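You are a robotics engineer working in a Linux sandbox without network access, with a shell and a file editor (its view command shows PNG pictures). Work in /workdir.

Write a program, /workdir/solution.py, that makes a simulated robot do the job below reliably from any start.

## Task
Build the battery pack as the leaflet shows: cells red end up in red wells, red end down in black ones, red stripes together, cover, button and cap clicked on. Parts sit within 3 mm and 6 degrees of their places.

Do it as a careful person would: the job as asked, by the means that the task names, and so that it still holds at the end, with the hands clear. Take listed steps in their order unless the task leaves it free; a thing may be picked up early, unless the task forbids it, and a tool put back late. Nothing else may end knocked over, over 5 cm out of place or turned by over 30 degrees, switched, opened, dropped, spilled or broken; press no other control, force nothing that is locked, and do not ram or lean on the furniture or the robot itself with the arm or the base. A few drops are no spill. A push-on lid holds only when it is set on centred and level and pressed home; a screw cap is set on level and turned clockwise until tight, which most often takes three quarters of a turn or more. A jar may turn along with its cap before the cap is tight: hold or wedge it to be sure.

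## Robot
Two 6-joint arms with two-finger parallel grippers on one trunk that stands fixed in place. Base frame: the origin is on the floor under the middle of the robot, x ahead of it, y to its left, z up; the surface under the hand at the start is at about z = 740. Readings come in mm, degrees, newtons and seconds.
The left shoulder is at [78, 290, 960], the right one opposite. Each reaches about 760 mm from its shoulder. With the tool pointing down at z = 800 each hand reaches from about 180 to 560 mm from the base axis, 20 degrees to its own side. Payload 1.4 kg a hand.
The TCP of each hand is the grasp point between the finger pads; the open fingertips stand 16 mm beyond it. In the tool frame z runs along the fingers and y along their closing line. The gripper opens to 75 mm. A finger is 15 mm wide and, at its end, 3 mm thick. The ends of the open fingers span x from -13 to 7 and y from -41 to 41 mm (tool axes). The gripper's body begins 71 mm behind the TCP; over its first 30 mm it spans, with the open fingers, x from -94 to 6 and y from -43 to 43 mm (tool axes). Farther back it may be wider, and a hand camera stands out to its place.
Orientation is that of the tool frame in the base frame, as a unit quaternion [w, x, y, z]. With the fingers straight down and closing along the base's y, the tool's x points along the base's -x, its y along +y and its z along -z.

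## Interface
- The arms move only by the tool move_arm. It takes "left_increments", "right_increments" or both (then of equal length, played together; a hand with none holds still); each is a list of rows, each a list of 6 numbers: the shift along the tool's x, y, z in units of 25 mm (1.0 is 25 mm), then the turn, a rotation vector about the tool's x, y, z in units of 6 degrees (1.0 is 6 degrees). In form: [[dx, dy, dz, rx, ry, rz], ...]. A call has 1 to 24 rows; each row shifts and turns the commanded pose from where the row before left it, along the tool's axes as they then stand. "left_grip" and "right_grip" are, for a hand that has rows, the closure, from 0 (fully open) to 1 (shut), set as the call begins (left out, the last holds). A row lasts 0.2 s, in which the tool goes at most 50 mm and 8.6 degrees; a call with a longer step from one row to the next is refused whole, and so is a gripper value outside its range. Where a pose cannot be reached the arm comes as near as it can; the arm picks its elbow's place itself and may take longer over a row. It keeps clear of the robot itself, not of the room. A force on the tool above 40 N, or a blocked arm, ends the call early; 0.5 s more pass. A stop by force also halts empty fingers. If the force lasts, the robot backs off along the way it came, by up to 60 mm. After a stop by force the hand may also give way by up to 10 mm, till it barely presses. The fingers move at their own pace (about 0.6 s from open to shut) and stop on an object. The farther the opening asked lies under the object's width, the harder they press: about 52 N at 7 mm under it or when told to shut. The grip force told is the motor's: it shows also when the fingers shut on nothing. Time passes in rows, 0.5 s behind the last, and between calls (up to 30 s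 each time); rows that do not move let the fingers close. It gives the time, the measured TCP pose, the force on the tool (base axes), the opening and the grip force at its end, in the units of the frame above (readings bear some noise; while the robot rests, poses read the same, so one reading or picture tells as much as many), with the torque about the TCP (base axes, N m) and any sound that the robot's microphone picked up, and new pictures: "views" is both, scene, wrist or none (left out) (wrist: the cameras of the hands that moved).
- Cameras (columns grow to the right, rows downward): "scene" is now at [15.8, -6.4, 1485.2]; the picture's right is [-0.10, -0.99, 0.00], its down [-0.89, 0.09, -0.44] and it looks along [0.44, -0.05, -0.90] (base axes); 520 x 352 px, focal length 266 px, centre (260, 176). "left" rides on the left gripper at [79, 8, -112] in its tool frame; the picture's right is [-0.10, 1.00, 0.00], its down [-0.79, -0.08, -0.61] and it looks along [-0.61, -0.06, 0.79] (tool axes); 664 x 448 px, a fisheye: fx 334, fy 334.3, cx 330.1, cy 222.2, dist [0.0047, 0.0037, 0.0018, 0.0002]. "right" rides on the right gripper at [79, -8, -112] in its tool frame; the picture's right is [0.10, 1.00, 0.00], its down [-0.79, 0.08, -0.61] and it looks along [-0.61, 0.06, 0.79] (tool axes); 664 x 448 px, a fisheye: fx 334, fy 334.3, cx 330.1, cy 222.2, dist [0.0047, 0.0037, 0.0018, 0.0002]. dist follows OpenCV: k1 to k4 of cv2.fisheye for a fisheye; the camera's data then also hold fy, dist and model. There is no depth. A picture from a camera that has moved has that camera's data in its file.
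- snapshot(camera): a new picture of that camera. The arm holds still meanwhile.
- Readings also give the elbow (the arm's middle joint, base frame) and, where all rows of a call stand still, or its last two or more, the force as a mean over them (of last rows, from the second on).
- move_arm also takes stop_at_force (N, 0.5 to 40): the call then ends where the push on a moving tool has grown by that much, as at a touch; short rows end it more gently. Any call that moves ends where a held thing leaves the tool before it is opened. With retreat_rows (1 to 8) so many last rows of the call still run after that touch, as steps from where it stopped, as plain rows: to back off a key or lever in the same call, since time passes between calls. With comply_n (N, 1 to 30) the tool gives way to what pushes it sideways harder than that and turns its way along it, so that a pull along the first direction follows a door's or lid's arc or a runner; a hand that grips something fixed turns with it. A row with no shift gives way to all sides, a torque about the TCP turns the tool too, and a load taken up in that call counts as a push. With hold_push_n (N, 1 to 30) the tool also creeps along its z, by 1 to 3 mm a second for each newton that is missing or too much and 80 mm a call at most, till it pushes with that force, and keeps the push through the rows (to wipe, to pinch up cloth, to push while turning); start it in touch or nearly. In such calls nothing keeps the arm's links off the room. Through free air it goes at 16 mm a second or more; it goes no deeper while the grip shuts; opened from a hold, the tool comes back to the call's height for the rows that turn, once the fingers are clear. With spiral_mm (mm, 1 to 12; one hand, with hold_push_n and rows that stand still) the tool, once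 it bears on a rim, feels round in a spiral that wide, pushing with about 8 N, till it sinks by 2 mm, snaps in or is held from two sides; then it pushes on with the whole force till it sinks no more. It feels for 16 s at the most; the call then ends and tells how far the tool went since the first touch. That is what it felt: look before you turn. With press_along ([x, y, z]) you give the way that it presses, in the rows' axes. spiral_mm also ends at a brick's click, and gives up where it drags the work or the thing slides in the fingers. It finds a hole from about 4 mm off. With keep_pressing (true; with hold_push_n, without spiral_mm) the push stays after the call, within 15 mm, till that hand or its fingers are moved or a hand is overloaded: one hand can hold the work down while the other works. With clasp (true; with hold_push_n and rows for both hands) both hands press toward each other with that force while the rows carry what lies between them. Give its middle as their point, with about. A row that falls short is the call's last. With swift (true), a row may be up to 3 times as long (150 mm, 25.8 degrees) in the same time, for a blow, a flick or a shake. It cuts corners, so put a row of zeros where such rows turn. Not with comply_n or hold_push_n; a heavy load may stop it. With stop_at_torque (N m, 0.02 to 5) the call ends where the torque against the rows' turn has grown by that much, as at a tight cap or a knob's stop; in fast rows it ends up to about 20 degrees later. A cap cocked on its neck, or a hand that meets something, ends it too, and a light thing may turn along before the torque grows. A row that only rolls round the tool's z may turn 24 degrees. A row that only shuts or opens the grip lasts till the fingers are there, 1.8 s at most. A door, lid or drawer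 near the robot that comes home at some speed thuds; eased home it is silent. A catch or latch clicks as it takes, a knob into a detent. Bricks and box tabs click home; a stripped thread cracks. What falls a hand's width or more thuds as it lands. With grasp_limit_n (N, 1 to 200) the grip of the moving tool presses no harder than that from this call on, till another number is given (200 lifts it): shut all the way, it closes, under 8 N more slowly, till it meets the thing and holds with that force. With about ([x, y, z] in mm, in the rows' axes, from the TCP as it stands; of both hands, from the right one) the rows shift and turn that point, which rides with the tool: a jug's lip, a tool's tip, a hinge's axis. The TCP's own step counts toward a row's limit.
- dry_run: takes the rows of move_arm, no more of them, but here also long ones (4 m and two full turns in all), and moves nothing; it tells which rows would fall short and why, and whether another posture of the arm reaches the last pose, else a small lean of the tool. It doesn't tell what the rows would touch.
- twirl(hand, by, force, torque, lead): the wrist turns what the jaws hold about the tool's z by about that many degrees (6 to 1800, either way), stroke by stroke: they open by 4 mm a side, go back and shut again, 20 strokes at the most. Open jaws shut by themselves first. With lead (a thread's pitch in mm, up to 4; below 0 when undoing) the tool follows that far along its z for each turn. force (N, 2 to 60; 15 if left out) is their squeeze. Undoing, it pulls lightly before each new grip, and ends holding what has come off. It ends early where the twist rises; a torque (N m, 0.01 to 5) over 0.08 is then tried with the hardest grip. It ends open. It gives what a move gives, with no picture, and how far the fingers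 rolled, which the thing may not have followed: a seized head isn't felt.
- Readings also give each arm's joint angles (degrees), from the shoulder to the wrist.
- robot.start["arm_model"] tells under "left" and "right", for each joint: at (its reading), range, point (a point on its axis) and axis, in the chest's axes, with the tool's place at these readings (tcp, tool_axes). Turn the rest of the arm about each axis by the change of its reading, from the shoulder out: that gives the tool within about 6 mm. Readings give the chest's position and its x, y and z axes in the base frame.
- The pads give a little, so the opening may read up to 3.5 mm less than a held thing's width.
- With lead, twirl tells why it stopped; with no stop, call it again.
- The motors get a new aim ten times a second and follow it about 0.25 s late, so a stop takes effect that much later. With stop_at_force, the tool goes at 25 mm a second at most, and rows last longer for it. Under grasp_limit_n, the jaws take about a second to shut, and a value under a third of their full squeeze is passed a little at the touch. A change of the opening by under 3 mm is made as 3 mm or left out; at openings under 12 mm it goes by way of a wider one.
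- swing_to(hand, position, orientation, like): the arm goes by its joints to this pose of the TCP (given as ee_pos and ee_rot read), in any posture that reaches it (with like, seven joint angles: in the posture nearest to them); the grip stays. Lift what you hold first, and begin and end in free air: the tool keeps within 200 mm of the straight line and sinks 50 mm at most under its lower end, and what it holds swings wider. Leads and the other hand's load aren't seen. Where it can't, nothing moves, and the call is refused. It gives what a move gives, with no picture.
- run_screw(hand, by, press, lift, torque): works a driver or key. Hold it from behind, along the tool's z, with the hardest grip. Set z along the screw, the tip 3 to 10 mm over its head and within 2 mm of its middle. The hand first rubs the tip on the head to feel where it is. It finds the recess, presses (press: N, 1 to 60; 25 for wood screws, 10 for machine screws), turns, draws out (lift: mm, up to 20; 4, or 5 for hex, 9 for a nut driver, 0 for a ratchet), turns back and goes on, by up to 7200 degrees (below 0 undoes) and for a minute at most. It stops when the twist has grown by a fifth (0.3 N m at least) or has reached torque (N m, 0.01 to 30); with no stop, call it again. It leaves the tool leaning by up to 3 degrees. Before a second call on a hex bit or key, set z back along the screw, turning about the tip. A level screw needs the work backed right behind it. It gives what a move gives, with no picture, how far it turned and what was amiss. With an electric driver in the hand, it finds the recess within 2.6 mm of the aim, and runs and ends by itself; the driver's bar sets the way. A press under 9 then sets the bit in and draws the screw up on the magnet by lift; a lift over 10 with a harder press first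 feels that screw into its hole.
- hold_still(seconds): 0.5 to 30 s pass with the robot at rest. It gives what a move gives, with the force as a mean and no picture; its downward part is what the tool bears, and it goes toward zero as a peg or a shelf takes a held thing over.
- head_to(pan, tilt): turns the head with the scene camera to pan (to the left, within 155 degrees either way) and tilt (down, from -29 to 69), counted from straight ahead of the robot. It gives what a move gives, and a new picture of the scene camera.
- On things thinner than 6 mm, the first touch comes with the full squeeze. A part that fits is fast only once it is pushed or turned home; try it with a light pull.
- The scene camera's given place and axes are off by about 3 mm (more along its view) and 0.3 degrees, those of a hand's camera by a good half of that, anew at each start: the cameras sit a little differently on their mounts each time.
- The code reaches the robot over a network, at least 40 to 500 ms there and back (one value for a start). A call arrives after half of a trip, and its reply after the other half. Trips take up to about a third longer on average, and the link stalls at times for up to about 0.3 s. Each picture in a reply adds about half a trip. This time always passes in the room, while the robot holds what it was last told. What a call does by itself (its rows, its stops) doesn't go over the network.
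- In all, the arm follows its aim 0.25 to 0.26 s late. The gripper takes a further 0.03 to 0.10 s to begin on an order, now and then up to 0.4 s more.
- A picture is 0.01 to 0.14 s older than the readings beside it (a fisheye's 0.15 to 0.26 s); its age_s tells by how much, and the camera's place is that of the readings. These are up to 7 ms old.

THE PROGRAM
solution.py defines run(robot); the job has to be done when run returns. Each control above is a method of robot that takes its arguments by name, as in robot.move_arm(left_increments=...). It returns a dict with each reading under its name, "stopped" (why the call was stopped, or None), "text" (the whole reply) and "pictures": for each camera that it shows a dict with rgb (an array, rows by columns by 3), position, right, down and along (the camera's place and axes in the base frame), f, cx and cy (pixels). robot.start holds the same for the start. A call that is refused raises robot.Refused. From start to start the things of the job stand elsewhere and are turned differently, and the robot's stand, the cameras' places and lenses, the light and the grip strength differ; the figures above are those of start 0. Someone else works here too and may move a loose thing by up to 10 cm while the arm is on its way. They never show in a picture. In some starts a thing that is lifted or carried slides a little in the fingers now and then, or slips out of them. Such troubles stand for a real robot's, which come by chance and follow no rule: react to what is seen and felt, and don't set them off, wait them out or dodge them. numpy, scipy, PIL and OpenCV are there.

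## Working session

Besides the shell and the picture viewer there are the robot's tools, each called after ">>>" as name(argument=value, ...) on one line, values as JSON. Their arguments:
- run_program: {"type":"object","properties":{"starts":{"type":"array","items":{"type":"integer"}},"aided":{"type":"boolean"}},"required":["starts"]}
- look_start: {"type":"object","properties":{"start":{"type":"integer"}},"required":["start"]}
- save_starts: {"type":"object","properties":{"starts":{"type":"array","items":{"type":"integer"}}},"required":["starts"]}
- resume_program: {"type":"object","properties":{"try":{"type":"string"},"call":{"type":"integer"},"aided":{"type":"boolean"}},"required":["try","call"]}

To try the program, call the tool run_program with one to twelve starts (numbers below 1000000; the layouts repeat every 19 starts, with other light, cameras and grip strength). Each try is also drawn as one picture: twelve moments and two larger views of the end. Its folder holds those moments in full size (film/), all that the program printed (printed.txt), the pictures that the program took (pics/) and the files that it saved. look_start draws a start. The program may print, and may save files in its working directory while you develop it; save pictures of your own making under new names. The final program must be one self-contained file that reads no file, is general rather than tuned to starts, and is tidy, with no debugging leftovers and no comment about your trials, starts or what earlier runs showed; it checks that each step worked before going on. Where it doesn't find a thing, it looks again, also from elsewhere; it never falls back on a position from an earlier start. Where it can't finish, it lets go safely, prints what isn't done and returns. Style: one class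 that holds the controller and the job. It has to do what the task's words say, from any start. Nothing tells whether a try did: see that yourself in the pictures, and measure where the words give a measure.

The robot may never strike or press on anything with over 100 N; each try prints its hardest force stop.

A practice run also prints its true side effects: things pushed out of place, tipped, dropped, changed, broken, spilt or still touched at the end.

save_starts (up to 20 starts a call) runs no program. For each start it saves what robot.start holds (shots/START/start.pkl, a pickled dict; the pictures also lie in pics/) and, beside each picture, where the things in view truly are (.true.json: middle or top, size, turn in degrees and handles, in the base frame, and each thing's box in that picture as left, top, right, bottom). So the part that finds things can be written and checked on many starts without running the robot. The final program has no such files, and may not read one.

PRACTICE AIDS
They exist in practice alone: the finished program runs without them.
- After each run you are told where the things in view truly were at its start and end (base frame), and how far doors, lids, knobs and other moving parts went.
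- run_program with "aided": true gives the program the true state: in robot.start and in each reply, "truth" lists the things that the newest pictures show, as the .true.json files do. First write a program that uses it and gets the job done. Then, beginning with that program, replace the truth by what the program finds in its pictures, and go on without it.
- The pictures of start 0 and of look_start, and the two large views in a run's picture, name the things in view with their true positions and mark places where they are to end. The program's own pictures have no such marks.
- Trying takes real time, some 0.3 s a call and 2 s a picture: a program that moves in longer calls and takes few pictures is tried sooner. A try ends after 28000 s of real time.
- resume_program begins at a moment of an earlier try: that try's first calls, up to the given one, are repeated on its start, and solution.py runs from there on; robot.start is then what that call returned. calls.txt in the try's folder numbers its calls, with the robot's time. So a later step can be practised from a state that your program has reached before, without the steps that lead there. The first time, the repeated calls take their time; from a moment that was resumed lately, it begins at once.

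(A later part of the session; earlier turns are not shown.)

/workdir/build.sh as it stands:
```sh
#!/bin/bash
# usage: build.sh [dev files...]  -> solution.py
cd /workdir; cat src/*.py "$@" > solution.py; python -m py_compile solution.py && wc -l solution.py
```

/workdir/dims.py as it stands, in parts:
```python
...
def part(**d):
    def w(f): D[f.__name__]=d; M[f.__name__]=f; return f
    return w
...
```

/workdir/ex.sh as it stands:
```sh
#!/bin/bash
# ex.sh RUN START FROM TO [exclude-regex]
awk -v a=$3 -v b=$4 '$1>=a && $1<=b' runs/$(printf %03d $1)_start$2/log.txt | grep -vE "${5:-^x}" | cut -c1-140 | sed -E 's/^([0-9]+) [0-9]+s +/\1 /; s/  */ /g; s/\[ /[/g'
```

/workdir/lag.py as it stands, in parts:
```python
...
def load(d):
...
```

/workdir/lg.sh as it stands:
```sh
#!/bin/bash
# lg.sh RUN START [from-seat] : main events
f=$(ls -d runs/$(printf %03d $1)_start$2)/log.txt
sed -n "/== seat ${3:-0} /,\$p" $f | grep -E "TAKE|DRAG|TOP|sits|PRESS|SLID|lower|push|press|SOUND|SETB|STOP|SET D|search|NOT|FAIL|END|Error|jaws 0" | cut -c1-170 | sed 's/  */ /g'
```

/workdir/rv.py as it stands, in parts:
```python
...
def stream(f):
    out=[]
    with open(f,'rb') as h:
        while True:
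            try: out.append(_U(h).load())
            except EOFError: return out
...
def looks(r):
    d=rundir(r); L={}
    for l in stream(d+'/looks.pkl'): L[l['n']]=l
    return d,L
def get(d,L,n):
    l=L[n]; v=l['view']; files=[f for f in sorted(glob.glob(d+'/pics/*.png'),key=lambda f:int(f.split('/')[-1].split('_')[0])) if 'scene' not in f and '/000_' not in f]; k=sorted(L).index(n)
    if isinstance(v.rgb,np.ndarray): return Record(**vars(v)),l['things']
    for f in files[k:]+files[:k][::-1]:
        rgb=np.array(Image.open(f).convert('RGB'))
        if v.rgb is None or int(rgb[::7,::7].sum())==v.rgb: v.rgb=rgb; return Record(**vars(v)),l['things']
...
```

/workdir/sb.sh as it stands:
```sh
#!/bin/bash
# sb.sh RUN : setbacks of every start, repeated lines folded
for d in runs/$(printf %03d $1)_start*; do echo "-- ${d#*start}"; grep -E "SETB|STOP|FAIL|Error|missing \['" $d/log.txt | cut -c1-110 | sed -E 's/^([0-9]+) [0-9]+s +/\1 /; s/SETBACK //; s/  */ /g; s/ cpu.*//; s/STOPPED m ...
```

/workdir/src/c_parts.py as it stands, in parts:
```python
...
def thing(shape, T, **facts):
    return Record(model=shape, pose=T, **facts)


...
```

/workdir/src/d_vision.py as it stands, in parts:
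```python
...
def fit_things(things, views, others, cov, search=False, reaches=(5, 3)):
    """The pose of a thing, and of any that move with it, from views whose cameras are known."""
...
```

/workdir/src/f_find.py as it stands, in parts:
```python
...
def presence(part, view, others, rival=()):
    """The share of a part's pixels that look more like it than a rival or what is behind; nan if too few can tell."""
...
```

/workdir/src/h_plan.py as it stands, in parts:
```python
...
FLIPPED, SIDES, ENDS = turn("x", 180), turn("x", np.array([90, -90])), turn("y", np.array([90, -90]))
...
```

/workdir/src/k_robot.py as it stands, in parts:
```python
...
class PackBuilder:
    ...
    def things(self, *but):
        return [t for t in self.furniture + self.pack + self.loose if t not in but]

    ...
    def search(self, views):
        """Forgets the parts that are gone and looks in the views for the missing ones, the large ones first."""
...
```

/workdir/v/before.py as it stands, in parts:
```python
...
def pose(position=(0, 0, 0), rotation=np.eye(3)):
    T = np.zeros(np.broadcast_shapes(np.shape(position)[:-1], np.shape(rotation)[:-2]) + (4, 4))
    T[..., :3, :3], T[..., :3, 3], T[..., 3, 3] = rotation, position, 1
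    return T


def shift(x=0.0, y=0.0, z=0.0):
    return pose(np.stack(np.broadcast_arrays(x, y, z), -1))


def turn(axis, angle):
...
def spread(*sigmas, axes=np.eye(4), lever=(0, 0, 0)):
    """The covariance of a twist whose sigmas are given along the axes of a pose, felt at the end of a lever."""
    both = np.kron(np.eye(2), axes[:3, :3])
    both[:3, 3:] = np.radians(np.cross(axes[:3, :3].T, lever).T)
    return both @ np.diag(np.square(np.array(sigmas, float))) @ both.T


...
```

>>> run_program(starts=[95,96,97,99,102,104,105,107,109,111,112,113])

```text
start 95: the program ran to its end; ended at 822 s after 285 calls; force stops 0; side effects: none; picture: runs/029_start95/film.png
truly, at the start (base frame, mm): cell cradle middle [415.0, 82.0, 764.0], turned -69.0 degrees; lithium cell middle [243.0, 83.0, 784.0], turned -112.0 degrees; lithium cell middle [338.0, 84.0, 784.0], turned -90.0 degrees; lithium cell middle [284.0, 134.0, 784.0], turned -90.0 degrees; lithium cell middle [338.0, 134.0, 784.0], turned -90.0 degrees; lithium cell middle [284.0, 184.0, 784.0], turned -90.0 degrees; lithium cell middle [338.0, 184.0, 784.0], turned -90.0 degrees; lithium cell middle [284.0, 234.0, 784.0], turned -90.0 degrees; lithium cell middle [392.0, 232.0, 784.0], turned 177.0 degrees; lithium cell middle [279.0, 322.0, 784.0], turned -103.0 degrees; lithium cell middle [338.0, 284.0, 784.0], turned -90.0 degrees; contact carrier middle [368.0, -423.0, 767.0], turned 94.0 degrees; narrow bus bar middle [454.0, -124.0, 759.0], turned -172.0 degrees; wide bus bar middle [529.0, -396.0, 747.0], turned -144.0 degrees; wide bus bar middle [359.0, -297.0, 759.0], turned -54.0 degrees; circuit board middle [271.0, -221.0, 770.0], turned -90.0 degrees
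truly, at the end (base frame, mm): cell cradle middle [386.0, -57.0, 767.0], turned -90.0 degrees; lithium cell middle [396.0, -100.0, 789.0], turned -132.0 degrees; lithium cell middle [396.0, -78.0, 789.0], turned -58.0 degrees; lithium cell middle [396.0, -35.0, 789.0], turned -67.0 degrees; lithium cell middle [375.0, -99.0, 789.0], turned -131.0 degrees; lithium cell middle [375.0, -56.0, 789.0], turned -101.0 degrees; lithium cell middle [397.0, -13.0, 789.0], turned -159.0 degrees; lithium cell middle [375.0, -35.0, 789.0], turned -115.0 degrees; lithium cell middle [396.0, -56.0, 789.0], turned 97.0 degrees; lithium cell middle [375.0, -13.0, 789.0], turned -131.0 degrees; lithium cell middle [375.0, -78.0, 789.0], turned -135.0 degrees; contact carrier middle [385.0, -57.0, 828.0], turned -90.0 degrees; narrow bus bar middle [386.0, -13.0, 831.0], turned -90.0 degrees; wide bus bar middle [385.0, -88.0, 831.0], turned 90.0 degrees; circuit board middle [386.0, -57.0, 847.0], turned -90.0 degrees; pack cover middle [386.0, -56.0, 811.0], turned -90.0 degrees
END with 19

start 96: the program ran to its end; ended at 2155 s after 683 calls; force stops 0; side effects: none; picture: runs/029_start96/film.png
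truly, at the start (base frame, mm): cell cradle middle [189.0, 378.0, 759.0], turned 90.0 degrees; lithium cell middle [188.0, 138.0, 772.0], turned -107.0 degrees; lithium cell middle [338.0, 184.0, 784.0], turned -90.0 degrees; lithium cell middle [284.0, 234.0, 784.0], turned -90.0 degrees; lithium cell middle [338.0, 234.0, 784.0], turned -90.0 degrees; lithium cell middle [284.0, 284.0, 784.0], turned -90.0 degrees; lithium cell middle [418.0, 289.0, 784.0], turned 145.0 degrees; lithium cell middle [284.0, 334.0, 784.0], turned -90.0 degrees; lithium cell middle [338.0, 334.0, 784.0], turned -90.0 degrees; lithium cell middle [284.0, 429.0, 784.0], turned -138.0 degrees; lithium cell middle [338.0, 384.0, 784.0], turned -90.0 degrees; contact carrier middle [466.0, -209.0, 767.0], turned 18.0 degrees; narrow bus bar middle [344.0, -338.0, 759.0], turned -168.0 degrees; wide bus bar middle [331.0, -273.0, 759.0], turned -1.0 degrees; wide bus bar middle [338.0, -185.0, 759.0], turned 31.0 degrees; circuit board middle [271.0, -121.0, 770.0], turned -90.0 degrees
truly, at the end (base frame, mm): cell cradle middle [387.0, 44.0, 767.0], turned -90.0 degrees; lithium cell middle [377.0, 87.0, 789.0], turned 138.0 degrees; lithium cell middle [377.0, 65.0, 789.0], turned -121.0 degrees; lithium cell middle [398.0, 0.0, 789.0], turned -111.0 degrees; lithium cell middle [377.0, 44.0, 789.0], turned 103.0 degrees; lithium cell middle [398.0, 65.0, 789.0], turned 169.0 degrees; lithium cell middle [377.0, 0.0, 789.0], turned -95.0 degrees; lithium cell middle [398.0, 86.0, 789.0], turned 101.0 degrees; lithium cell middle [377.0, 22.0, 789.0], turned -161.0 degrees; contact carrier middle [387.0, 44.0, 828.0], turned 90.0 degrees; narrow bus bar middle [388.0, 87.0, 831.0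], turned -90.0 degrees; wide bus bar middle [331.0, -273.0, 759.0], turned -1.0 degrees; wide bus bar middle [452.0, 306.0, 759.0], turned 0.0 degrees; circuit board middle [271.0, -121.0, 770.0], turned -90.0 degrees; pack cover middle [460.0, -311.0, 780.0], turned 176.0 degrees; latch button middle [259.0, -245.0, 760.0], turned 170.0 degrees
Stopped: the wide bus bar could not be put in its place. Not in place: wide bus bar, wide bus bar, circuit board, cover, button, cap
END with 13

start 97: the program ran to its end; ended at 951 s after 322 calls; force stops 0; side effects: none; picture: runs/029_start97/film.png
truly, at the start (base frame, mm): cell cradle middle [562.0, 344.0, 764.0], turned 127.0 degrees; lithium cell middle [434.0, 234.0, 784.0], turned -90.0 degrees; lithium cell middle [488.0, 234.0, 784.0], turned -90.0 degrees; lithium cell middle [434.0, 284.0, 784.0], turned -90.0 degrees; lithium cell middle [488.0, 284.0, 784.0], turned -90.0 degrees; lithium cell middle [434.0, 334.0, 784.0], turned -90.0 degrees; lithium cell middle [488.0, 334.0, 784.0], turned -90.0 degrees; lithium cell middle [434.0, 384.0, 784.0], turned -90.0 degrees; lithium cell middle [488.0, 384.0, 784.0], turned -90.0 degrees; lithium cell middle [366.0, 507.0, 772.0], turned 150.0 degrees; lithium cell middle [488.0, 434.0, 784.0], turned -90.0 degrees; contact carrier middle [620.0, 21.0, 767.0], turned 78.0 degrees; narrow bus bar middle [544.0, -134.0, 759.0], turned 138.0 degrees; wide bus bar middle [598.0, -77.0, 759.0], turned 65.0 degrees; wide bus bar middle [476.0, -171.0, 759.0], turned -114.0 degrees; circuit board middle [421.0, -71.0, 770.0], turned -90.0 degrees
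truly, at the end (base frame, mm): pack cover middle [536.0, 94.0, 811.0], turned -90.0 degrees; latch button middle [536.0, 52.0, 857.0], turned 90.0 degrees; terminal cap middle [536.0, 105.0, 855.0], turned 0.0 degrees
END with 19

start 99: the program ran to its end; ended at 745 s after 272 calls; force stops 0; side effects: none; picture: runs/029_start99/film.png
truly, at the start (base frame, mm): cell cradle middle [464.0, -22.0, 764.0], turned -77.0 degrees; lithium cell middle [284.0, 84.0, 784.0], turned -90.0 degrees; lithium cell middle [338.0, 84.0, 784.0], turned -90.0 degrees; lithium cell middle [284.0, 134.0, 784.0], turned -90.0 degrees; lithium cell middle [366.0, 129.0, 784.0], turned -63.0 degrees; lithium cell middle [284.0, 184.0, 784.0], turned -90.0 degrees; lithium cell middle [338.0, 184.0, 784.0], turned -90.0 degrees; lithium cell middle [284.0, 234.0, 784.0], turned -90.0 degrees; lithium cell middle [422.0, 231.0, 784.0], turned -28.0 degrees; lithium cell middle [288.0, 370.0, 772.0], turned 131.0 degrees; lithium cell middle [338.0, 284.0, 784.0], turned -90.0 degrees; contact carrier middle [354.0, -439.0, 767.0], turned -88.0 degrees; narrow bus bar middle [533.0, -295.0, 747.0], turned 91.0 degrees; wide bus bar middle [291.0, -120.0, 759.0], turned -159.0 degrees; wide bus bar middle [465.0, -184.0, 759.0], turned -91.0 degrees; circuit board middle [271.0, -221.0, 770.0], turned -90.0 degrees
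truly, at the end (base frame, mm): cell cradle middle [385.0, -55.0, 767.0], turned -90.0 degrees; lithium cell middle [395.0, -99.0, 789.0], turned -124.0 degrees; lithium cell middle [374.0, -77.0, 789.0], turned -91.0 degrees; lithium cell middle [395.0, -34.0, 789.0], turned -146.0 degrees; lithium cell middle [395.0, -13.0, 789.0], turned -125.0 degrees; lithium cell middle [374.0, -55.0, 789.0], turned -108.0 degrees; lithium cell middle [374.0, -98.0, 789.0], turned -57.0 degrees; lithium cell middle [374.0, -34.0, 789.0], turned -103.0 degrees; lithium cell middle [395.0, -55.0, 789.0], turned -102.0 degrees; lithium cell middle [374.0, -12.0, 789.0], turned 65.0 degrees; lithium cell middle [395.0, -77.0, 789.0], turned -171.0 degrees; contact carrier middle [385.0, -56.0, 828.0], turned -91.0 degrees; wide bus bar middle [385.0, -88.0, 831.0], turned -91.0 degrees; wide bus bar middle [386.0, -45.0, 831.0], turned 89.0 degrees; circuit board middle [385.0, -56.0, 847.0], turned -91.0 degrees; pack cover middle [386.0, -56.0, 811.0], turned -90.0 degrees
END with 19

start 102: the program ran to its end; ended at 835 s after 293 calls; force stops 0; side effects: none; picture: runs/029_start102/film.png
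truly, at the start (base frame, mm): cell cradle middle [265.0, 31.0, 764.0], turned 108.0 degrees; lithium cell middle [334.0, 134.0, 784.0], turned -90.0 degrees; lithium cell middle [388.0, 134.0, 784.0], turned -90.0 degrees; lithium cell middle [334.0, 184.0, 784.0], turned -90.0 degrees; lithium cell middle [388.0, 184.0, 784.0], turned -90.0 degrees; lithium cell middle [237.0, 209.0, 772.0], turned -177.0 degrees; lithium cell middle [416.0, 220.0, 784.0], turned -30.0 degrees; lithium cell middle [334.0, 284.0, 784.0], turned -90.0 degrees; lithium cell middle [449.0, 287.0, 784.0], turned 162.0 degrees; lithium cell middle [346.0, 437.0, 749.0], turned 180.0 degrees; lithium cell middle [388.0, 334.0, 784.0], turned -90.0 degrees; contact carrier middle [504.0, -149.0, 767.0], turned 83.0 degrees; narrow bus bar middle [444.0, -107.0, 759.0], turned -178.0 degrees; wide bus bar middle [414.0, -196.0, 759.0], turned -90.0 degrees; wide bus bar middle [431.0, -285.0, 759.0], turned 86.0 degrees; circuit board middle [321.0, -171.0, 770.0], turned -90.0 degrees
truly, at the end (base frame, mm): cell cradle middle [436.0, -5.0, 767.0], turned 90.0 degrees; lithium cell middle [447.0, 38.0, 789.0], turned -149.0 degrees; lithium cell middle [425.0, 38.0, 789.0], turned -12.0 degrees; contact carrier middle [436.0, -6.0, 828.0], turned -90.0 degrees; narrow bus bar middle [436.0, 37.0, 831.0], turned -90.0 degrees; circuit board middle [436.0, -6.0, 847.0], turned -90.0 degrees; pack cover middle [436.0, -6.0, 811.0], turned -90.0 degrees; latch button middle [436.0, -48.0, 857.0], turned -90.0 degrees; terminal cap middle [436.0, 5.0, 855.0], turned 0.0 degrees
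END with 19

start 104: the program ran to its end; ended at 834 s after 290 calls; force stops 0; side effects: none; picture: runs/029_start104/film.png
truly, at the start (base frame, mm): cell cradle middle [640.0, 188.0, 764.0], turned 89.0 degrees; lithium cell middle [434.0, 84.0, 784.0], turned -90.0 degrees; lithium cell middle [488.0, 84.0, 784.0], turned -90.0 degrees; lithium cell middle [434.0, 134.0, 784.0], turned -90.0 degrees; lithium cell middle [488.0, 134.0, 784.0], turned -90.0 degrees; lithium cell middle [402.0, 179.0, 784.0], turned 72.0 degrees; lithium cell middle [532.0, 189.0, 784.0], turned -98.0 degrees; lithium cell middle [434.0, 234.0, 784.0], turned -90.0 degrees; lithium cell middle [488.0, 234.0, 784.0], turned -90.0 degrees; lithium cell middle [436.0, 373.0, 772.0], turned 127.0 degrees; lithium cell middle [488.0, 284.0, 784.0], turned -90.0 degrees; contact carrier middle [611.0, -245.0, 767.0], turned -146.0 degrees; narrow bus bar middle [499.0, -298.0, 759.0], turned 118.0 degrees; wide bus bar middle [516.0, -222.0, 759.0], turned -93.0 degrees; wide bus bar middle [504.0, -383.0, 759.0], turned 113.0 degrees; circuit board middle [421.0, -221.0, 770.0], turned -90.0 degrees
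truly, at the end (base frame, mm): circuit board middle [537.0, -57.0, 847.0], turned -90.0 degrees; pack cover middle [536.0, -56.0, 811.0], turned -90.0 degrees; latch button middle [537.0, -98.0, 857.0], turned 90.0 degrees; terminal cap middle [536.0, -45.0, 855.0], turned 90.0 degrees
END with 19

start 105: the program ran to its end; ended at 829 s after 288 calls; force stops 0; side effects: none; picture: runs/029_start105/film.png
truly, at the start (base frame, mm): cell cradle middle [450.0, 338.0, 764.0], turned -15.0 degrees; lithium cell middle [246.0, 221.0, 784.0], turned 151.0 degrees; lithium cell middle [338.0, 234.0, 784.0], turned -90.0 degrees; lithium cell middle [284.0, 284.0, 784.0], turned -90.0 degrees; lithium cell middle [338.0, 284.0, 784.0], turned -90.0 degrees; lithium cell middle [284.0, 334.0, 784.0], turned -90.0 degrees; lithium cell middle [338.0, 334.0, 784.0], turned -90.0 degrees; lithium cell middle [284.0, 384.0, 784.0], turned -90.0 degrees; lithium cell middle [338.0, 384.0, 784.0], turned -90.0 degrees; lithium cell middle [250.0, 466.0, 784.0], turned -95.0 degrees; lithium cell middle [338.0, 434.0, 784.0], turned -90.0 degrees; contact carrier middle [530.0, -202.0, 761.0], turned -102.0 degrees; narrow bus bar middle [362.0, -245.0, 759.0], turned -89.0 degrees; wide bus bar middle [300.0, -242.0, 759.0], turned 95.0 degrees; wide bus bar middle [509.0, -34.0, 755.0], turned -177.0 degrees; circuit board middle [271.0, -71.0, 770.0], turned -90.0 degrees
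truly, at the end (base frame, mm): circuit board middle [386.0, 94.0, 847.0], turned -90.0 degrees; pack cover middle [386.0, 95.0, 811.0], turned -90.0 degrees; latch button middle [386.0, 53.0, 857.0], turned -89.0 degrees; terminal cap middle [386.0, 106.0, 855.0], turned -179.0 degrees; battery parts board middle [356.0, 94.0, 755.0], turned -90.0 degrees; teal t-shirt middle [514.0, -452.0, 784.0], its own corners (two of the hem, then the upper outer ends) [[522.0, -546.0, 743.0], [495.0, -441.0, 742.0], [642.0, -533.0, 752.0], [454.0, -521.0, 741.0]], the middle of its top edge [545.0, -342.0, 744.0], 12% lying open; pack bottom shell middle [386.0, 95.0, 759.0], turned -90.0 degrees
END with 19

start 107: the program ran to its end; ended at 812 s after 271 calls; force stops 0; side effects: none; picture: runs/029_start107/film.png
truly, at the start (base frame, mm): cell cradle middle [205.0, 415.0, 763.0], turned 119.0 degrees; lithium cell middle [284.0, 234.0, 784.0], turned -90.0 degrees; lithium cell middle [338.0, 234.0, 784.0], turned -90.0 degrees; lithium cell middle [284.0, 284.0, 784.0], turned -90.0 degrees; lithium cell middle [394.0, 278.0, 784.0], turned 29.0 degrees; lithium cell middle [284.0, 334.0, 784.0], turned -90.0 degrees; lithium cell middle [385.0, 330.0, 784.0], turned -174.0 degrees; lithium cell middle [284.0, 384.0, 784.0], turned -90.0 degrees; lithium cell middle [433.0, 393.0, 784.0], turned -1.0 degrees; lithium cell middle [315.0, 511.0, 772.0], turned 148.0 degrees; lithium cell middle [338.0, 434.0, 784.0], turned -90.0 degrees; contact carrier middle [456.0, -51.0, 767.0], turned 51.0 degrees; narrow bus bar middle [377.0, -289.0, 759.0], turned 156.0 degrees; wide bus bar middle [324.0, 25.0, 759.0], turned 175.0 degrees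; wide bus bar middle [344.0, -234.0, 759.0], turned -5.0 degrees; circuit board middle [271.0, -71.0, 770.0], turned -90.0 degrees
truly, at the end (base frame, mm): cell cradle middle [386.0, 95.0, 767.0], turned -90.0 degrees; contact carrier middle [386.0, 95.0, 828.0], turned -90.0 degrees; circuit board middle [386.0, 95.0, 847.0], turned -90.0 degrees; pack cover middle [386.0, 94.0, 811.0], turned -91.0 degrees; latch button middle [385.0, 52.0, 858.0], turned -90.0 degrees; terminal cap middle [386.0, 105.0, 855.0], turned -91.0 degrees; battery parts board middle [356.0, 94.0, 755.0], turned -90.0 degrees; teal t-shirt middle [513.0, -452.0, 784.0], its own corners (two of the hem, then the upper outer ends) [[521.0, -546.0, 743.0], [494.0, -442.0, 742.0], [642.0, -533.0, 752.0], [454.0, -521.0, 741.0]], the middle of its top edge [545.0, -342.0, 744.0], 12% lying open; pack bottom shell middle [386.0, 94.0, 759.0], turned -90.0 degrees
END with 19

start 109: the program ran to its end; ended at 825 s after 301 calls; force stops 0; side effects: none; picture: runs/029_start109/film.png
truly, at the start (base frame, mm): cell cradle middle [629.0, 252.0, 764.0], turned -104.0 degrees; lithium cell middle [334.0, 237.0, 772.0], turned -11.0 degrees; lithium cell middle [488.0, 284.0, 784.0], turned -90.0 degrees; lithium cell middle [434.0, 334.0, 784.0], turned -90.0 degrees; lithium cell middle [488.0, 334.0, 784.0], turned -90.0 degrees; lithium cell middle [434.0, 384.0, 784.0], turned -90.0 degrees; lithium cell middle [537.0, 392.0, 784.0], turned 167.0 degrees; lithium cell middle [434.0, 434.0, 784.0], turned -90.0 degrees; lithium cell middle [488.0, 434.0, 784.0], turned -90.0 degrees; lithium cell middle [376.0, 478.0, 784.0], turned 24.0 degrees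; lithium cell middle [488.0, 484.0, 784.0], turned -90.0 degrees; contact carrier middle [601.0, -21.0, 767.0], turned -90.0 degrees; narrow bus bar middle [504.0, -26.0, 759.0], turned -19.0 degrees; wide bus bar middle [531.0, -210.0, 759.0], turned -16.0 degrees; wide bus bar middle [490.0, -84.0, 759.0], turned 153.0 degrees; circuit board middle [421.0, -21.0, 770.0], turned -90.0 degrees
truly, at the end (base frame, mm): pack cover middle [536.0, 144.0, 811.0], turned -90.0 degrees; latch button middle [536.0, 102.0, 857.0], turned 90.0 degrees; terminal cap middle [536.0, 155.0, 855.0], turned -180.0 degrees; battery parts board middle [506.0, 144.0, 755.0], turned -90.0 degrees
END with 19

start 111: the program ran to its end; ended at 945 s after 297 calls; force stops 0; side effects: none; picture: runs/029_start111/film.png
truly, at the start (base frame, mm): cell cradle middle [501.0, 334.0, 764.0], turned -90.0 degrees; lithium cell middle [334.0, 284.0, 784.0], turned -90.0 degrees; lithium cell middle [388.0, 284.0, 784.0], turned -90.0 degrees; lithium cell middle [334.0, 334.0, 784.0], turned -90.0 degrees; lithium cell middle [421.0, 341.0, 784.0], turned -116.0 degrees; lithium cell middle [274.0, 367.0, 784.0], turned 161.0 degrees; lithium cell middle [388.0, 384.0, 784.0], turned -90.0 degrees; lithium cell middle [334.0, 434.0, 784.0], turned -90.0 degrees; lithium cell middle [388.0, 434.0, 784.0], turned -90.0 degrees; lithium cell middle [363.0, 555.0, 772.0], turned -107.0 degrees; lithium cell middle [388.0, 484.0, 784.0], turned -90.0 degrees; contact carrier middle [501.0, -21.0, 767.0], turned -90.0 degrees; narrow bus bar middle [538.0, 80.0, 759.0], turned 69.0 degrees; wide bus bar middle [291.0, -273.0, 754.0], turned 53.0 degrees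; wide bus bar middle [399.0, -223.0, 759.0], turned -116.0 degrees; circuit board middle [321.0, -21.0, 770.0], turned -90.0 degrees
truly, at the end (base frame, mm): pack cover middle [436.0, 144.0, 811.0], turned -90.0 degrees; latch button middle [436.0, 102.0, 857.0], turned -90.0 degrees; terminal cap middle [436.0, 155.0, 855.0], turned -90.0 degrees; battery parts board middle [406.0, 144.0, 755.0], turned -90.0 degrees; pack bottom shell middle [436.0, 144.0, 759.0], turned -90.0 degrees; teal t-shirt middle [564.0, -402.0, 783.0], its own corners (two of the hem, then the upper outer ends) [[571.0, -496.0, 743.0], [544.0, -392.0, 742.0], [693.0, -482.0, 752.0], [504.0, -471.0, 741.0]], the middle of its top edge [595.0, -292.0, 744.0], 12% lying open
END with 19

start 112: the program ran to its end; ended at 762 s after 283 calls; force stops 0; side effects: none; picture: runs/029_start112/film.png
truly, at the start (base frame, mm): cell cradle middle [490.0, 204.0, 764.0], turned -93.0 degrees; lithium cell middle [334.0, 84.0, 784.0], turned -90.0 degrees; lithium cell middle [388.0, 84.0, 784.0], turned -90.0 degrees; lithium cell middle [334.0, 134.0, 784.0], turned -90.0 degrees; lithium cell middle [388.0, 134.0, 784.0], turned -90.0 degrees; lithium cell middle [301.0, 171.0, 784.0], turned -83.0 degrees; lithium cell middle [388.0, 184.0, 784.0], turned -90.0 degrees; lithium cell middle [334.0, 234.0, 784.0], turned -90.0 degrees; lithium cell middle [388.0, 234.0, 784.0], turned -90.0 degrees; lithium cell middle [296.0, 288.0, 784.0], turned -78.0 degrees; lithium cell middle [388.0, 284.0, 784.0], turned -90.0 degrees; contact carrier middle [539.0, -136.0, 767.0], turned -75.0 degrees; narrow bus bar middle [478.0, -255.0, 759.0], turned -155.0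 degrees; wide bus bar middle [474.0, -313.0, 759.0], turned 29.0 degrees; wide bus bar middle [356.0, -359.0, 759.0], turned -131.0 degrees; circuit board middle [321.0, -221.0, 770.0], turned -90.0 degrees
truly, at the end (base frame, mm): cell cradle middle [436.0, -55.0, 767.0], turned -90.0 degrees; lithium cell middle [446.0, -98.0, 789.0], turned -119.0 degrees; lithium cell middle [446.0, -77.0, 789.0], turned -56.0 degrees; lithium cell middle [447.0, -34.0, 789.0], turned -61.0 degrees; lithium cell middle [447.0, -12.0, 789.0], turned -154.0 degrees; lithium cell middle [425.0, -98.0, 789.0], turned -132.0 degrees; lithium cell middle [425.0, -55.0, 789.0], turned -116.0 degrees; lithium cell middle [425.0, -34.0, 789.0], turned -121.0 degrees; lithium cell middle [447.0, -55.0, 789.0], turned -175.0 degrees; lithium cell middle [425.0, -12.0, 789.0], turned -114.0 degrees; lithium cell middle [425.0, -77.0, 789.0], turned -125.0 degrees; contact carrier middle [435.0, -55.0, 828.0], turned -90.0 degrees; narrow bus bar middle [435.0, -12.0, 831.0], turned -90.0 degrees; wide bus bar middle [435.0, -43.0, 831.0], turned 90.0 degrees; wide bus bar middle [436.0, -87.0, 831.0], turned -90.0 degrees; circuit board middle [436.0, -55.0, 847.0], turned -90.0 degrees
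END with 19

start 113: the program ran to its end; ended at 836 s after 299 calls; force stops 0; side effects: none; picture: runs/029_start113/film.png
truly, at the start (base frame, mm): cell cradle middle [517.0, 361.0, 764.0], turned 8.0 degrees; lithium cell middle [334.0, 284.0, 784.0], turned -90.0 degrees; lithium cell middle [388.0, 284.0, 784.0], turned -90.0 degrees; lithium cell middle [334.0, 334.0, 784.0], turned -90.0 degrees; lithium cell middle [388.0, 334.0, 784.0], turned -90.0 degrees; lithium cell middle [267.0, 362.0, 784.0], turned -125.0 degrees; lithium cell middle [388.0, 384.0, 784.0], turned -90.0 degrees; lithium cell middle [334.0, 434.0, 784.0], turned -90.0 degrees; lithium cell middle [388.0, 434.0, 784.0], turned -90.0 degrees; lithium cell middle [320.0, 598.0, 749.0], turned 0.0 degrees; lithium cell middle [388.0, 484.0, 784.0], turned -90.0 degrees; contact carrier middle [472.0, -21.0, 767.0], turned -54.0 degrees; narrow bus bar middle [378.0, -74.0, 759.0], turned 170.0 degrees; wide bus bar middle [406.0, -157.0, 759.0], turned -40.0 degrees; wide bus bar middle [355.0, -284.0, 747.0], turned -97.0 degrees; circuit board middle [321.0, -21.0, 770.0], turned -90.0 degrees
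truly, at the end (base frame, mm): pack cover middle [436.0, 145.0, 811.0], turned -89.0 degrees; latch button middle [437.0, 103.0, 857.0], turned 91.0 degrees; terminal cap middle [436.0, 156.0, 855.0], turned -89.0 degrees; battery parts board middle [406.0, 144.0, 755.0], turned -90.0 degrees; pack bottom shell middle [436.0, 145.0, 759.0], turned -90.0 degrees; teal t-shirt middle [564.0, -402.0, 784.0], its own corners (two of the hem, then the upper outer ends) [[572.0, -496.0, 743.0], [545.0, -391.0, 742.0], [692.0, -482.0, 752.0], [504.0, -471.0, 741.0]], the middle of its top edge [595.0, -292.0, 744.0], 12% lying open
END with 19
```

```bash
cd /workdir; ./sb.sh 29 | cut -c1-700; ./lg.sh 29 96 11 | head -50
```

```text
-- 102

-- 104

-- 105
156 the cover is not where it was; 158 search: missing ['wide bus bar']; 199 the wide bus bar is not where it was; 
-- 107

-- 109

-- 111
185 the wide bus bar is not where it was; 
-- 112

-- 113

-- 95

-- 96
224 the wide bus bar does not go in; 267 the wide bus bar does not go in; 622 the wide bus bar is not where it was; 677 the wide bus bar could not be put in its place; 
-- 97

-- 99

157 472s TAKE contact carrier right grasp 9 w 47.6 skew 0 seats True cost 5.4 [252.9 80.4 -0.2]
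163 488s jaws 0.0 -> 47.1, 56 N
167 503s lower True height -1.0 off [-1.5 1.8]
170 509s sits True [-1.5 0.6 -0.3 -0.1 -0.7 1.7] pack [nan 80. 88. nan nan nan nan 89. nan nan nan nan]
170 509s TAKE narrow bus bar right grasp 4 w 1.2 skew 0 seats True cost 6.7 [382.3 -42.2 0.5]
174 521s jaws 0.0 -> 0.5, 57 N
181 539s lower False height 9.1 off [-8.4 5.2]
182 546s push 4 N moved [ -6.1 -12.2 -8.9 -2.8 2.8 -0.5] F [-1 -1 0]
183 547s lower True height -0.2 off [ 1.1 -0.8]
186 553s sits True [ 0.3 -0.5 -0.3 1.4 0.5 -0.6] pack [nan nan nan nan nan nan nan nan nan nan nan nan 86.]
186 553s TAKE wide bus bar right grasp 4 w 1.2 skew 0 seats True cost 6.1 [229.1 -47.9 0. ]
190 564s jaws 0.0 -> 0.5, 57 N
194 577s lower False height 3.3 off [1.1 1.2]
195 583s push 4 N moved [-1.4 4.5 -0.3 1.4 0.4 0. ] F [1 0 3]
198 588s lower False height 3.0 off [-0.6 0.4]
199 595s push 4 N moved [-2. 1.4 0.1 0.2 0.6 0.3] F [-1 -1 2]
202 601s lower False height 3.1 off [1.3 2.6]
203 607s push 4 N moved [-1.2 4. 0.6 0.3 0.6 0.3] F [4 5 3]
206 613s lower False height 3.2 off [-0.1 0.5]
207 619s push 4 N moved [-1. 4.5 0.3 0.3 0.4 0.2] F [ 0 -1 2]
210 625s lower False height 3.1 off [1. 0.9]
211 631s push 4 N moved [-2.1 3.1 -0.1 1.4 -0. 0.2] F [2 2 3]
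214 637s lower False height 3.3 off [-0.2 1.7]
215 644s push 4 N moved [ 1.9 3.8 0.2 1.3 0. -0.1] F [2 2 2]
218 650s lower False height 3.1 off [ 2.8 -0.1]
219 656s push 4 N moved [-0.9 8. -0.1 1. -0.1 0.2] F [-2 -1 2]
222 662s lower False height 2.6 off [1.3 2.1]
223 668s push 4 N moved [-3.1 1.4 0.1 -0.2 0.6 0.4] F [-1 -2 1]
224 670s SETBACK the wide bus bar does not go in
224 670s SET DOWN [227.6 -15.4 0. ] [0. 0. 1.]
229 682s TAKE wide bus bar right grasp 2 w 1.2 skew 0 seats True cost 6.9 [226.6 -18. 0.2]
233 694s jaws 0.0 -> 0.3, 53 N
237 707s lower False height 3.6 off [-1.8 0.5]
238 713s push 4 N moved [-1.2 1.3 -0.7 0.6 0.8 0.4] F [1 1 3]
241 720s lower False height 3.5 off [-0.5 1.2]
242 726s push 4 N moved [-3.7 1.5 -0.1 -0.7 1.1 -0. ] F [-2 0 2]
245 732s lower False height 3.5 off [-1.2 3.2]
246 739s push 4 N moved [-3.1 0.7 0.3 0.1 0.6 -0.1] F [2 4 2]
249 745s lower False height 3.7 off [-0.2 2.6]
250 752s push 4 N moved [-3. 3.7 -0.2 0. 0.6 0.3] F [1 1 3]
253 758s lower False height 3.4 off [1.7 0.3]
254 764s push 4 N moved [-2.2 2.4 -0.3 -0.3 0.8 0.7] F [-1 1 2]
257 770s lower False height 3.6 off [-1.4 3.2]
258 776s push 4 N moved [-4.8 2.5 -0.5 0.3 1.1 0.2] F [0 1 3]
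261 783s lower False height 3.7 off [1. 1.1]
262 789s push 4 N moved [-6.1 3.9 0.2 -0.3 0.9 0.8] F [-1 1 1]
265 795s lower False height 3.6 off [0.8 2.1]
266 802s push 4 N moved [-0.4 0.4 -0.3 -0. 0.3 0.7] F [1 0 3]
267 803s SETBACK the wide bus bar does not go in
267 803s SET DOWN [215.6 68.6 0. ] [0. 0. 1.]
```

```bash
cd /workdir && ./ex.sh 29 96 157 171 "glide"; grep -h "refit CARRIER" runs/029_start{95,97,99,102,104,105}/log.txt | awk '{print $5}' | tr '\n' ' ' | cut -c1-700; SC=2.2 W=520 H=400 C=3 python rv.py 29_96 161 161r 162r 170 170r 186r
```

```text
157 look l 0.79/985 jump [-0. -0.7 1.3] 
157 refit CRADLE 0.88/205/0.83 [0.4 -0.1 0.1 -0. -0. 0. ] 
157 refit CELL 0.61/248/0.91 [0.3 2.4 3.9 2.9 0.5 -0.5] 
157 sits True [-2.5 -0.7 0.4 -0.9 3.3 -0.2] pack [nan 72. 84. 82. 86. 89. 81. nan 61. 53. 72.]
157 == seat 11 contact carrier
157 TAKE contact carrier right grasp 9 w 47.6 skew 0 seats True cost 5.4 [252.9 80.4 -0.2]
159 look r 0.80/577 jump [-1.1 -1.1 0.8] 
159 refit CARRIER 0.63/481/0.91 [0.2 -0.5 0.2 -0. -0.1 -0.1] 
160 look r 0.85/334 jump [-0.5 0.6 -0. ] 
160 refit CARRIER 0.61/492/0.89 [-0.1 -0.5 0.1 -0. 0. 0. ] 
163 jaws 0.0 -> 47.1, 56 N
164 look r 0.86/324 jump [0.3 -0.2 -0.5] held 0.57 [-0.4 -0.1 -0.8 0.1 -0.1 -0. ]
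164 INSERT 11
165 look r 0.71/282 jump [0.3 -0.3 0.7] held 0.56 [-0.5 -0.1 -0.8 0.1 0. -0.1]
165 refit CRADLE 0.78/84/0.74 [0.2 -1.6 -0.2 0.1 0. -0.3] 
166 look r 0.71/235 jump [-1.4 -0.3 -0. ] held 0.59 [-0.6 -0.1 -0.9 0.1 0.1 -0.1]
166 refit CRADLE 0.64/83/0.76 [0.1 -1.9 -0.2 0.1 -0. -0.2] 
167 look r 0.41/499 jump [0.9 0.3 -0.3] held 0.59 [-0.6 -0.1 -0.9 0.1 0.1 -0.1]
167 lower True height -1.0 off [-1.5 1.8]
169 jaws 55.6 -> 55.9, 0 N
170 look r 0.52/563 jump [0. 0. 0.] 
170 refit CRADLE 0.72/67/0.81 [2.6 0.9 -0.2 0. 0. -1.9] 
170 refit CARRIER 0.66/474/0.91 [1.1 1.5 -0.3 -0.1 -0.7 -0.2] 
170 sits True [-1.5 0.6 -0.3 -0.1 -0.7 1.7] pack [nan 80. 88. nan nan nan nan 89. nan nan nan nan]
170 == seat 12 narrow bus bar
170 TAKE narrow bus bar right grasp 4 w 1.2 skew 0 seats True cost 6.7 [382.3 -42.2 0.5]
171 look r 0.65/445 jump [-0.4 -0.1 -0.5] 
171 refit NARROW_BAR 0.87/153/1.00 [-1. -0.3 -0.4 0.1 -0.7 -0.1] 
0.83/365/0.98 0.79/315/0.99 0.81/365/0.94 0.88/271/0.91 0.87/261/0.93 0.88/252/0.91 0.70/355/0.89 0.78/310/0.93 0.79/294/0.91 0.67/369/0.87 0.74/550/0.65 0.75/251/0.78 0.75/232/0.89 0.69/220/0.84 0.58/364/0.79 0.72/52/nan 0.51/46/nan 0.63/67/nan 0.79/263/0.78 0.00/0/nan 0.87/645/0.99 0.85/394/0.98 0.84/442/0.99 0.79/391/0.94 0.78/244/0.84 0.73/230/0.76 0.76/345/0.84 0.79/687/0.95 0.77/227/0.88 0.78/223/0.84 0.65/314/0.85 0.73/341/0.95 0.67/307/0.86 0.65/412/0.84 0.59/368/0.93 0.61/379/0.92 0.59/315/0.95 0.80/533/0.99 0.76/486/0.98 0.79/522/0.95 0.85/274/0.91 0.86/263/0.92 0.67/337/0.89 0.75/290/0.88 0.74/287/0.90 0.60/349/0.84 0.71/248/0.75 0.63/237/0.82 0.52/375/0.69 0.58/321/0.95 0.57/278/Traceback (most recent call last):
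  File "/workdir/rv.py", line 26, in <module>
    n=int(a.rstrip('r')); v,things=get(d,L,n); hand=v.blockers[:3]; held=v.blockers[3:]; v.blockers=hand
                                   ~~~^^^^^^^
  File "/workdir/rv.py", line 18, in get
    l=L[n]; v=l['view']; files=[f for f in sorted(glob.glob(d+'/pics/*.png'),key=lambda f:int(f.split('/')[-1].split('_')[0])) if 'scene' not in f and '/000_' not in f]; k=sorted(L).index(n)
      ~^^^
KeyError: 161
```

View /workdir/v/a.png

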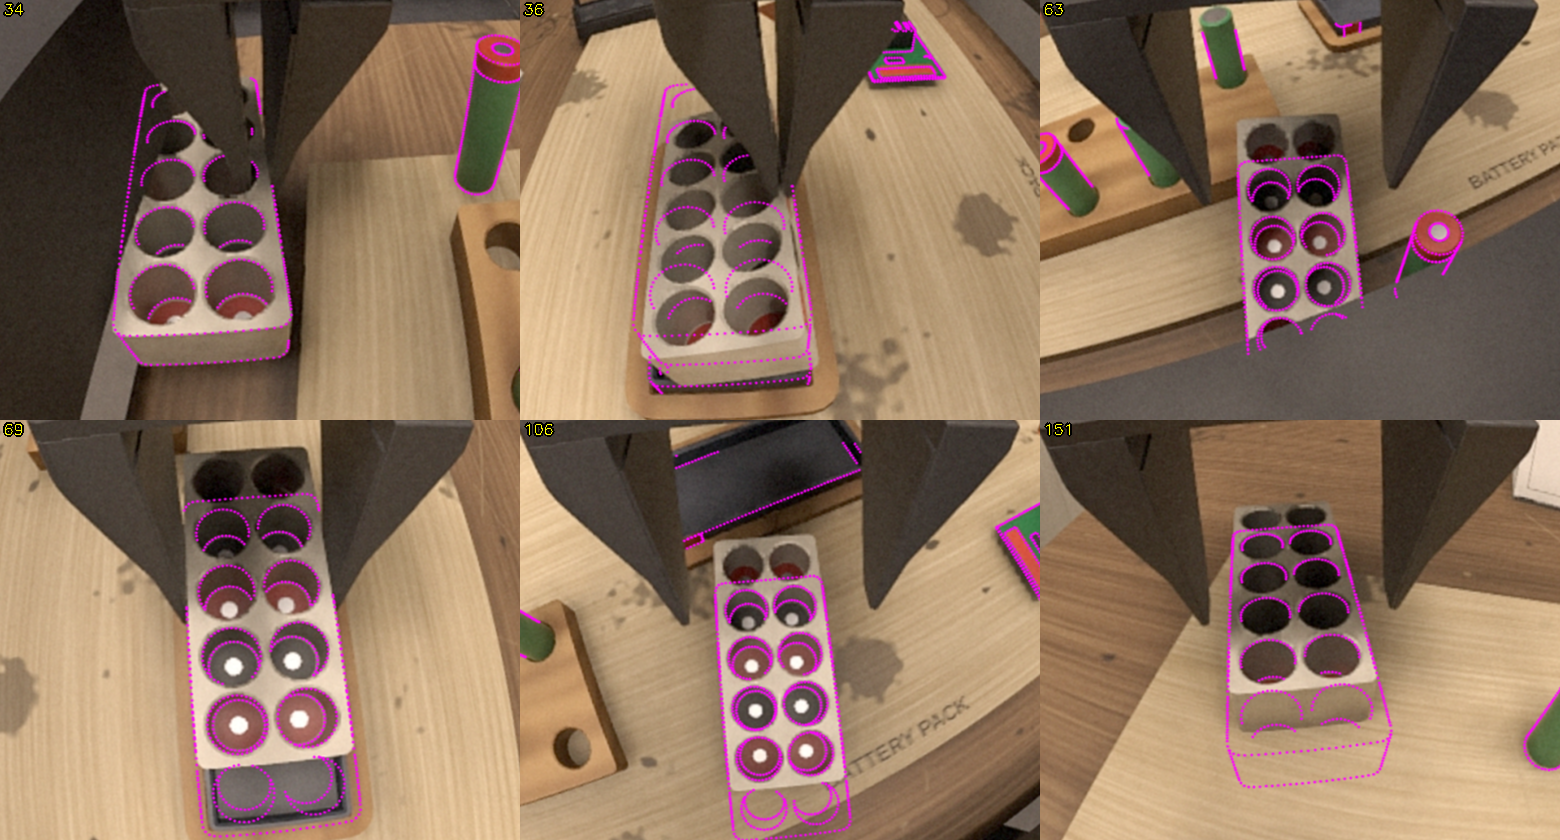

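```bash
cd /workdir && SC=2.0 W=520 H=400 C=3 python rv.py 29_96 159 159r 160 170 170r 186r
```

```text
(no output)
```

View /workdir/v/a.png

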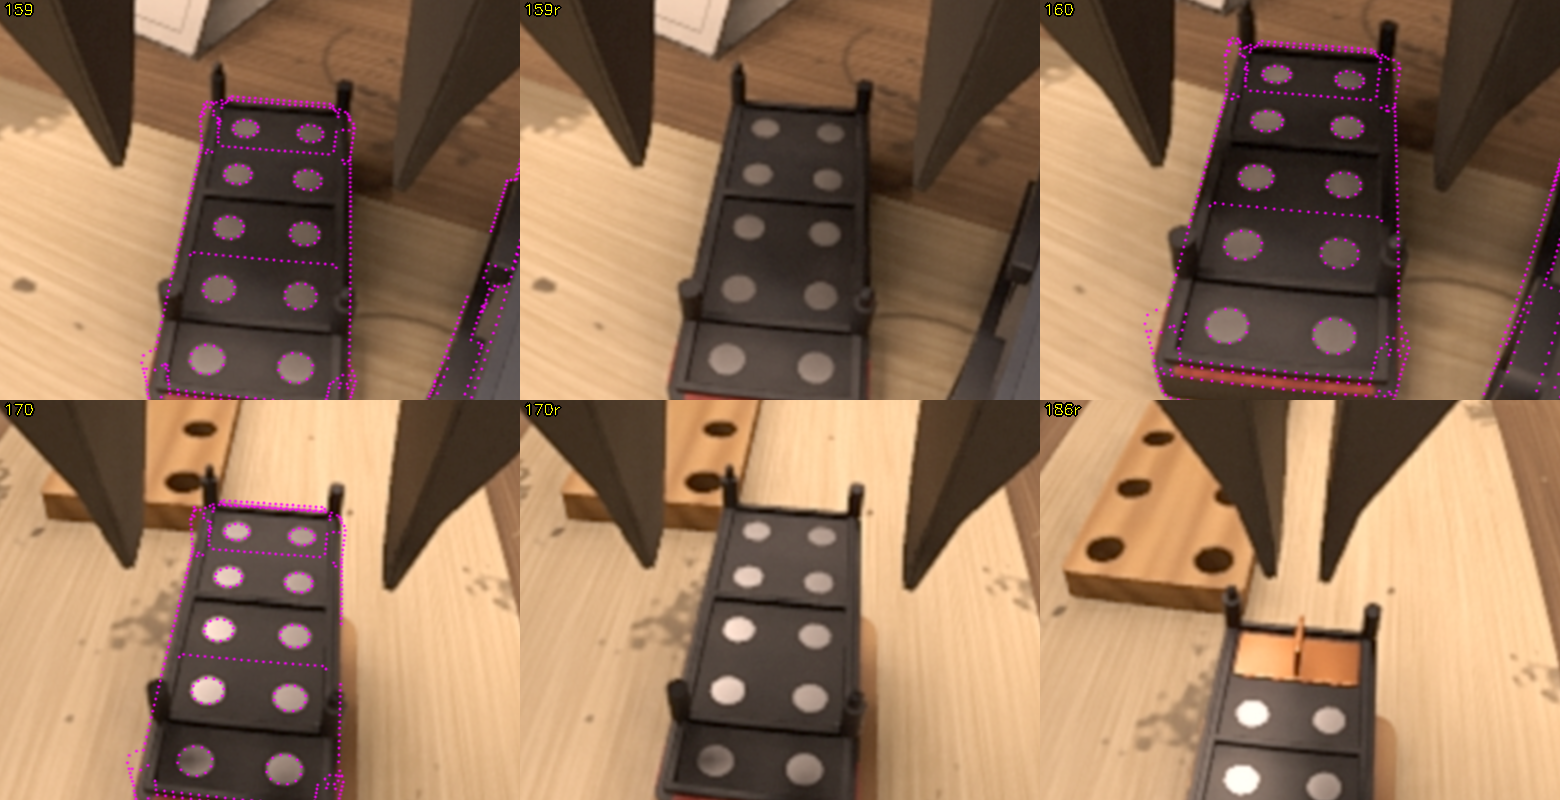

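```bash
cd /workdir; ./build.sh; cat > t11.py <<'E'
from rv import *
import re
RIV={'contact carrier':turn('z',180),'cover':turn('z',180),'circuit board':turn('z',180),'cell':shift(z=65)@FLIPPED}
out=[]
for d in sorted(glob.glob('/workdir/runs/02[679]_start*'))[int(sys.argv[1])::2]:
    r=d.split('/')[-1]; r=r[:3]+'_'+r.split('start')[1]; A=stream(d+'/looks.pkl'); d,L=looks(r); lines=open(d+'/log.txt').read().split('\n'); todo=[]
    for i,l in enumerate(lines):
        m=re.search('TAKE (contact carrier|cover|circuit board|cell)',l)
        if m:
            name=m.group(1); ms=[x for x in lines[i+1:i+9] if 'refit' in x and 'NOT' not in x][:2]
            if name!='cell' or i%4==0: todo+=[(int(x.split()[0]),name,'take%d'%k) for k,x in enumerate(ms)]
        if 'sits True' in l and (name!='cell' or i%4==0): todo.append((int(l.split()[0]),name,'sits'))
    for n,name,tag in todo:
        rec=[a for a in A if a['n']==n and a['tag']=='refit' and getattr(a['things'][-1].model,'name','')==name]
        if not rec: continue
        v,_=get(d,L,n); things=rec[-1]['things']; part=things[-1]
        f=[fit_things([thing(part.model,part.pose@T)],[v],things[:-1],spread(2,2,1,1,1,2),True) for T in (np.eye(4),RIV[name])]
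        p=presence(thing(part.model,f[0].pose),v,things[:-1],[thing(part.model,f[1].pose)])
        out.append((r,n,name,tag,f[0].support,f[0].count,f[1].support,f[1].count,p))
pickle.dump(out,open('v/t11_%s.pkl'%sys.argv[1],'wb'))
E
export OMP_NUM_THREADS=1 OPENBLAS_NUM_THREADS=1; time (python t11.py 0 & python t11.py 1; wait)
cat > t11r.py <<'E'
import pickle,numpy as np
np.set_printoptions(precision=2,suppress=True,linewidth=200)
O=sum((pickle.load(open('v/t11_%d.pkl'%k,'rb')) for k in (0,1)),[])
for name in ('contact carrier','cover','circuit board','cell'):
  for tag in ('take0','take1','sits'):
    o=[x for x in O if x[2]==name and x[3]==tag]
    if not o: continue
    d=np.array([x[4]-x[6] for x in o]); p=np.array([x[8] for x in o])
    print(name,tag,len(o),'diff',np.sort(d)[:5],np.median(d).round(2),'pres',np.sort(p)[:5],'nan',np.isnan(p).sum())
for x in O:
    if x[4]-x[6]<0.0 or x[8]<0.5: print(x[:4],np.array(x[4:]))
E
python t11r.py
```

```text
2069 solution.pyTraceback (most recent call last):
  File "/workdir/t11.py", line 12, in <module>
    if 'sits True' in l and (name!='cell' or i%4==0): todo.append((int(l.split()[0]),name,'sits'))
                             ^^^^
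NameError: name 'name' is not defined
Traceback (most recent call last):
  File "/workdir/t11.py", line 12, in <module>
    if 'sits True' in l and (name!='cell' or i%4==0): todo.append((int(l.split()[0]),name,'sits'))
                             ^^^^
NameError: name 'name' is not defined

real	0m0.573s
user	0m0.967s
sys	0m0.072s
Traceback (most recent call last):
  File "/workdir/t11r.py", line 3, in <module>
    O=sum((pickle.load(open('v/t11_%d.pkl'%k,'rb')) for k in (0,1)),[])
  File "/workdir/t11r.py", line 3, in <genexpr>
    O=sum((pickle.load(open('v/t11_%d.pkl'%k,'rb')) for k in (0,1)),[])
                       ~~~~^^^^^^^^^^^^^^^^^^^^^^^
FileNotFoundError: [Errno 2] No such file or directory: 'v/t11_0.pkl'
```

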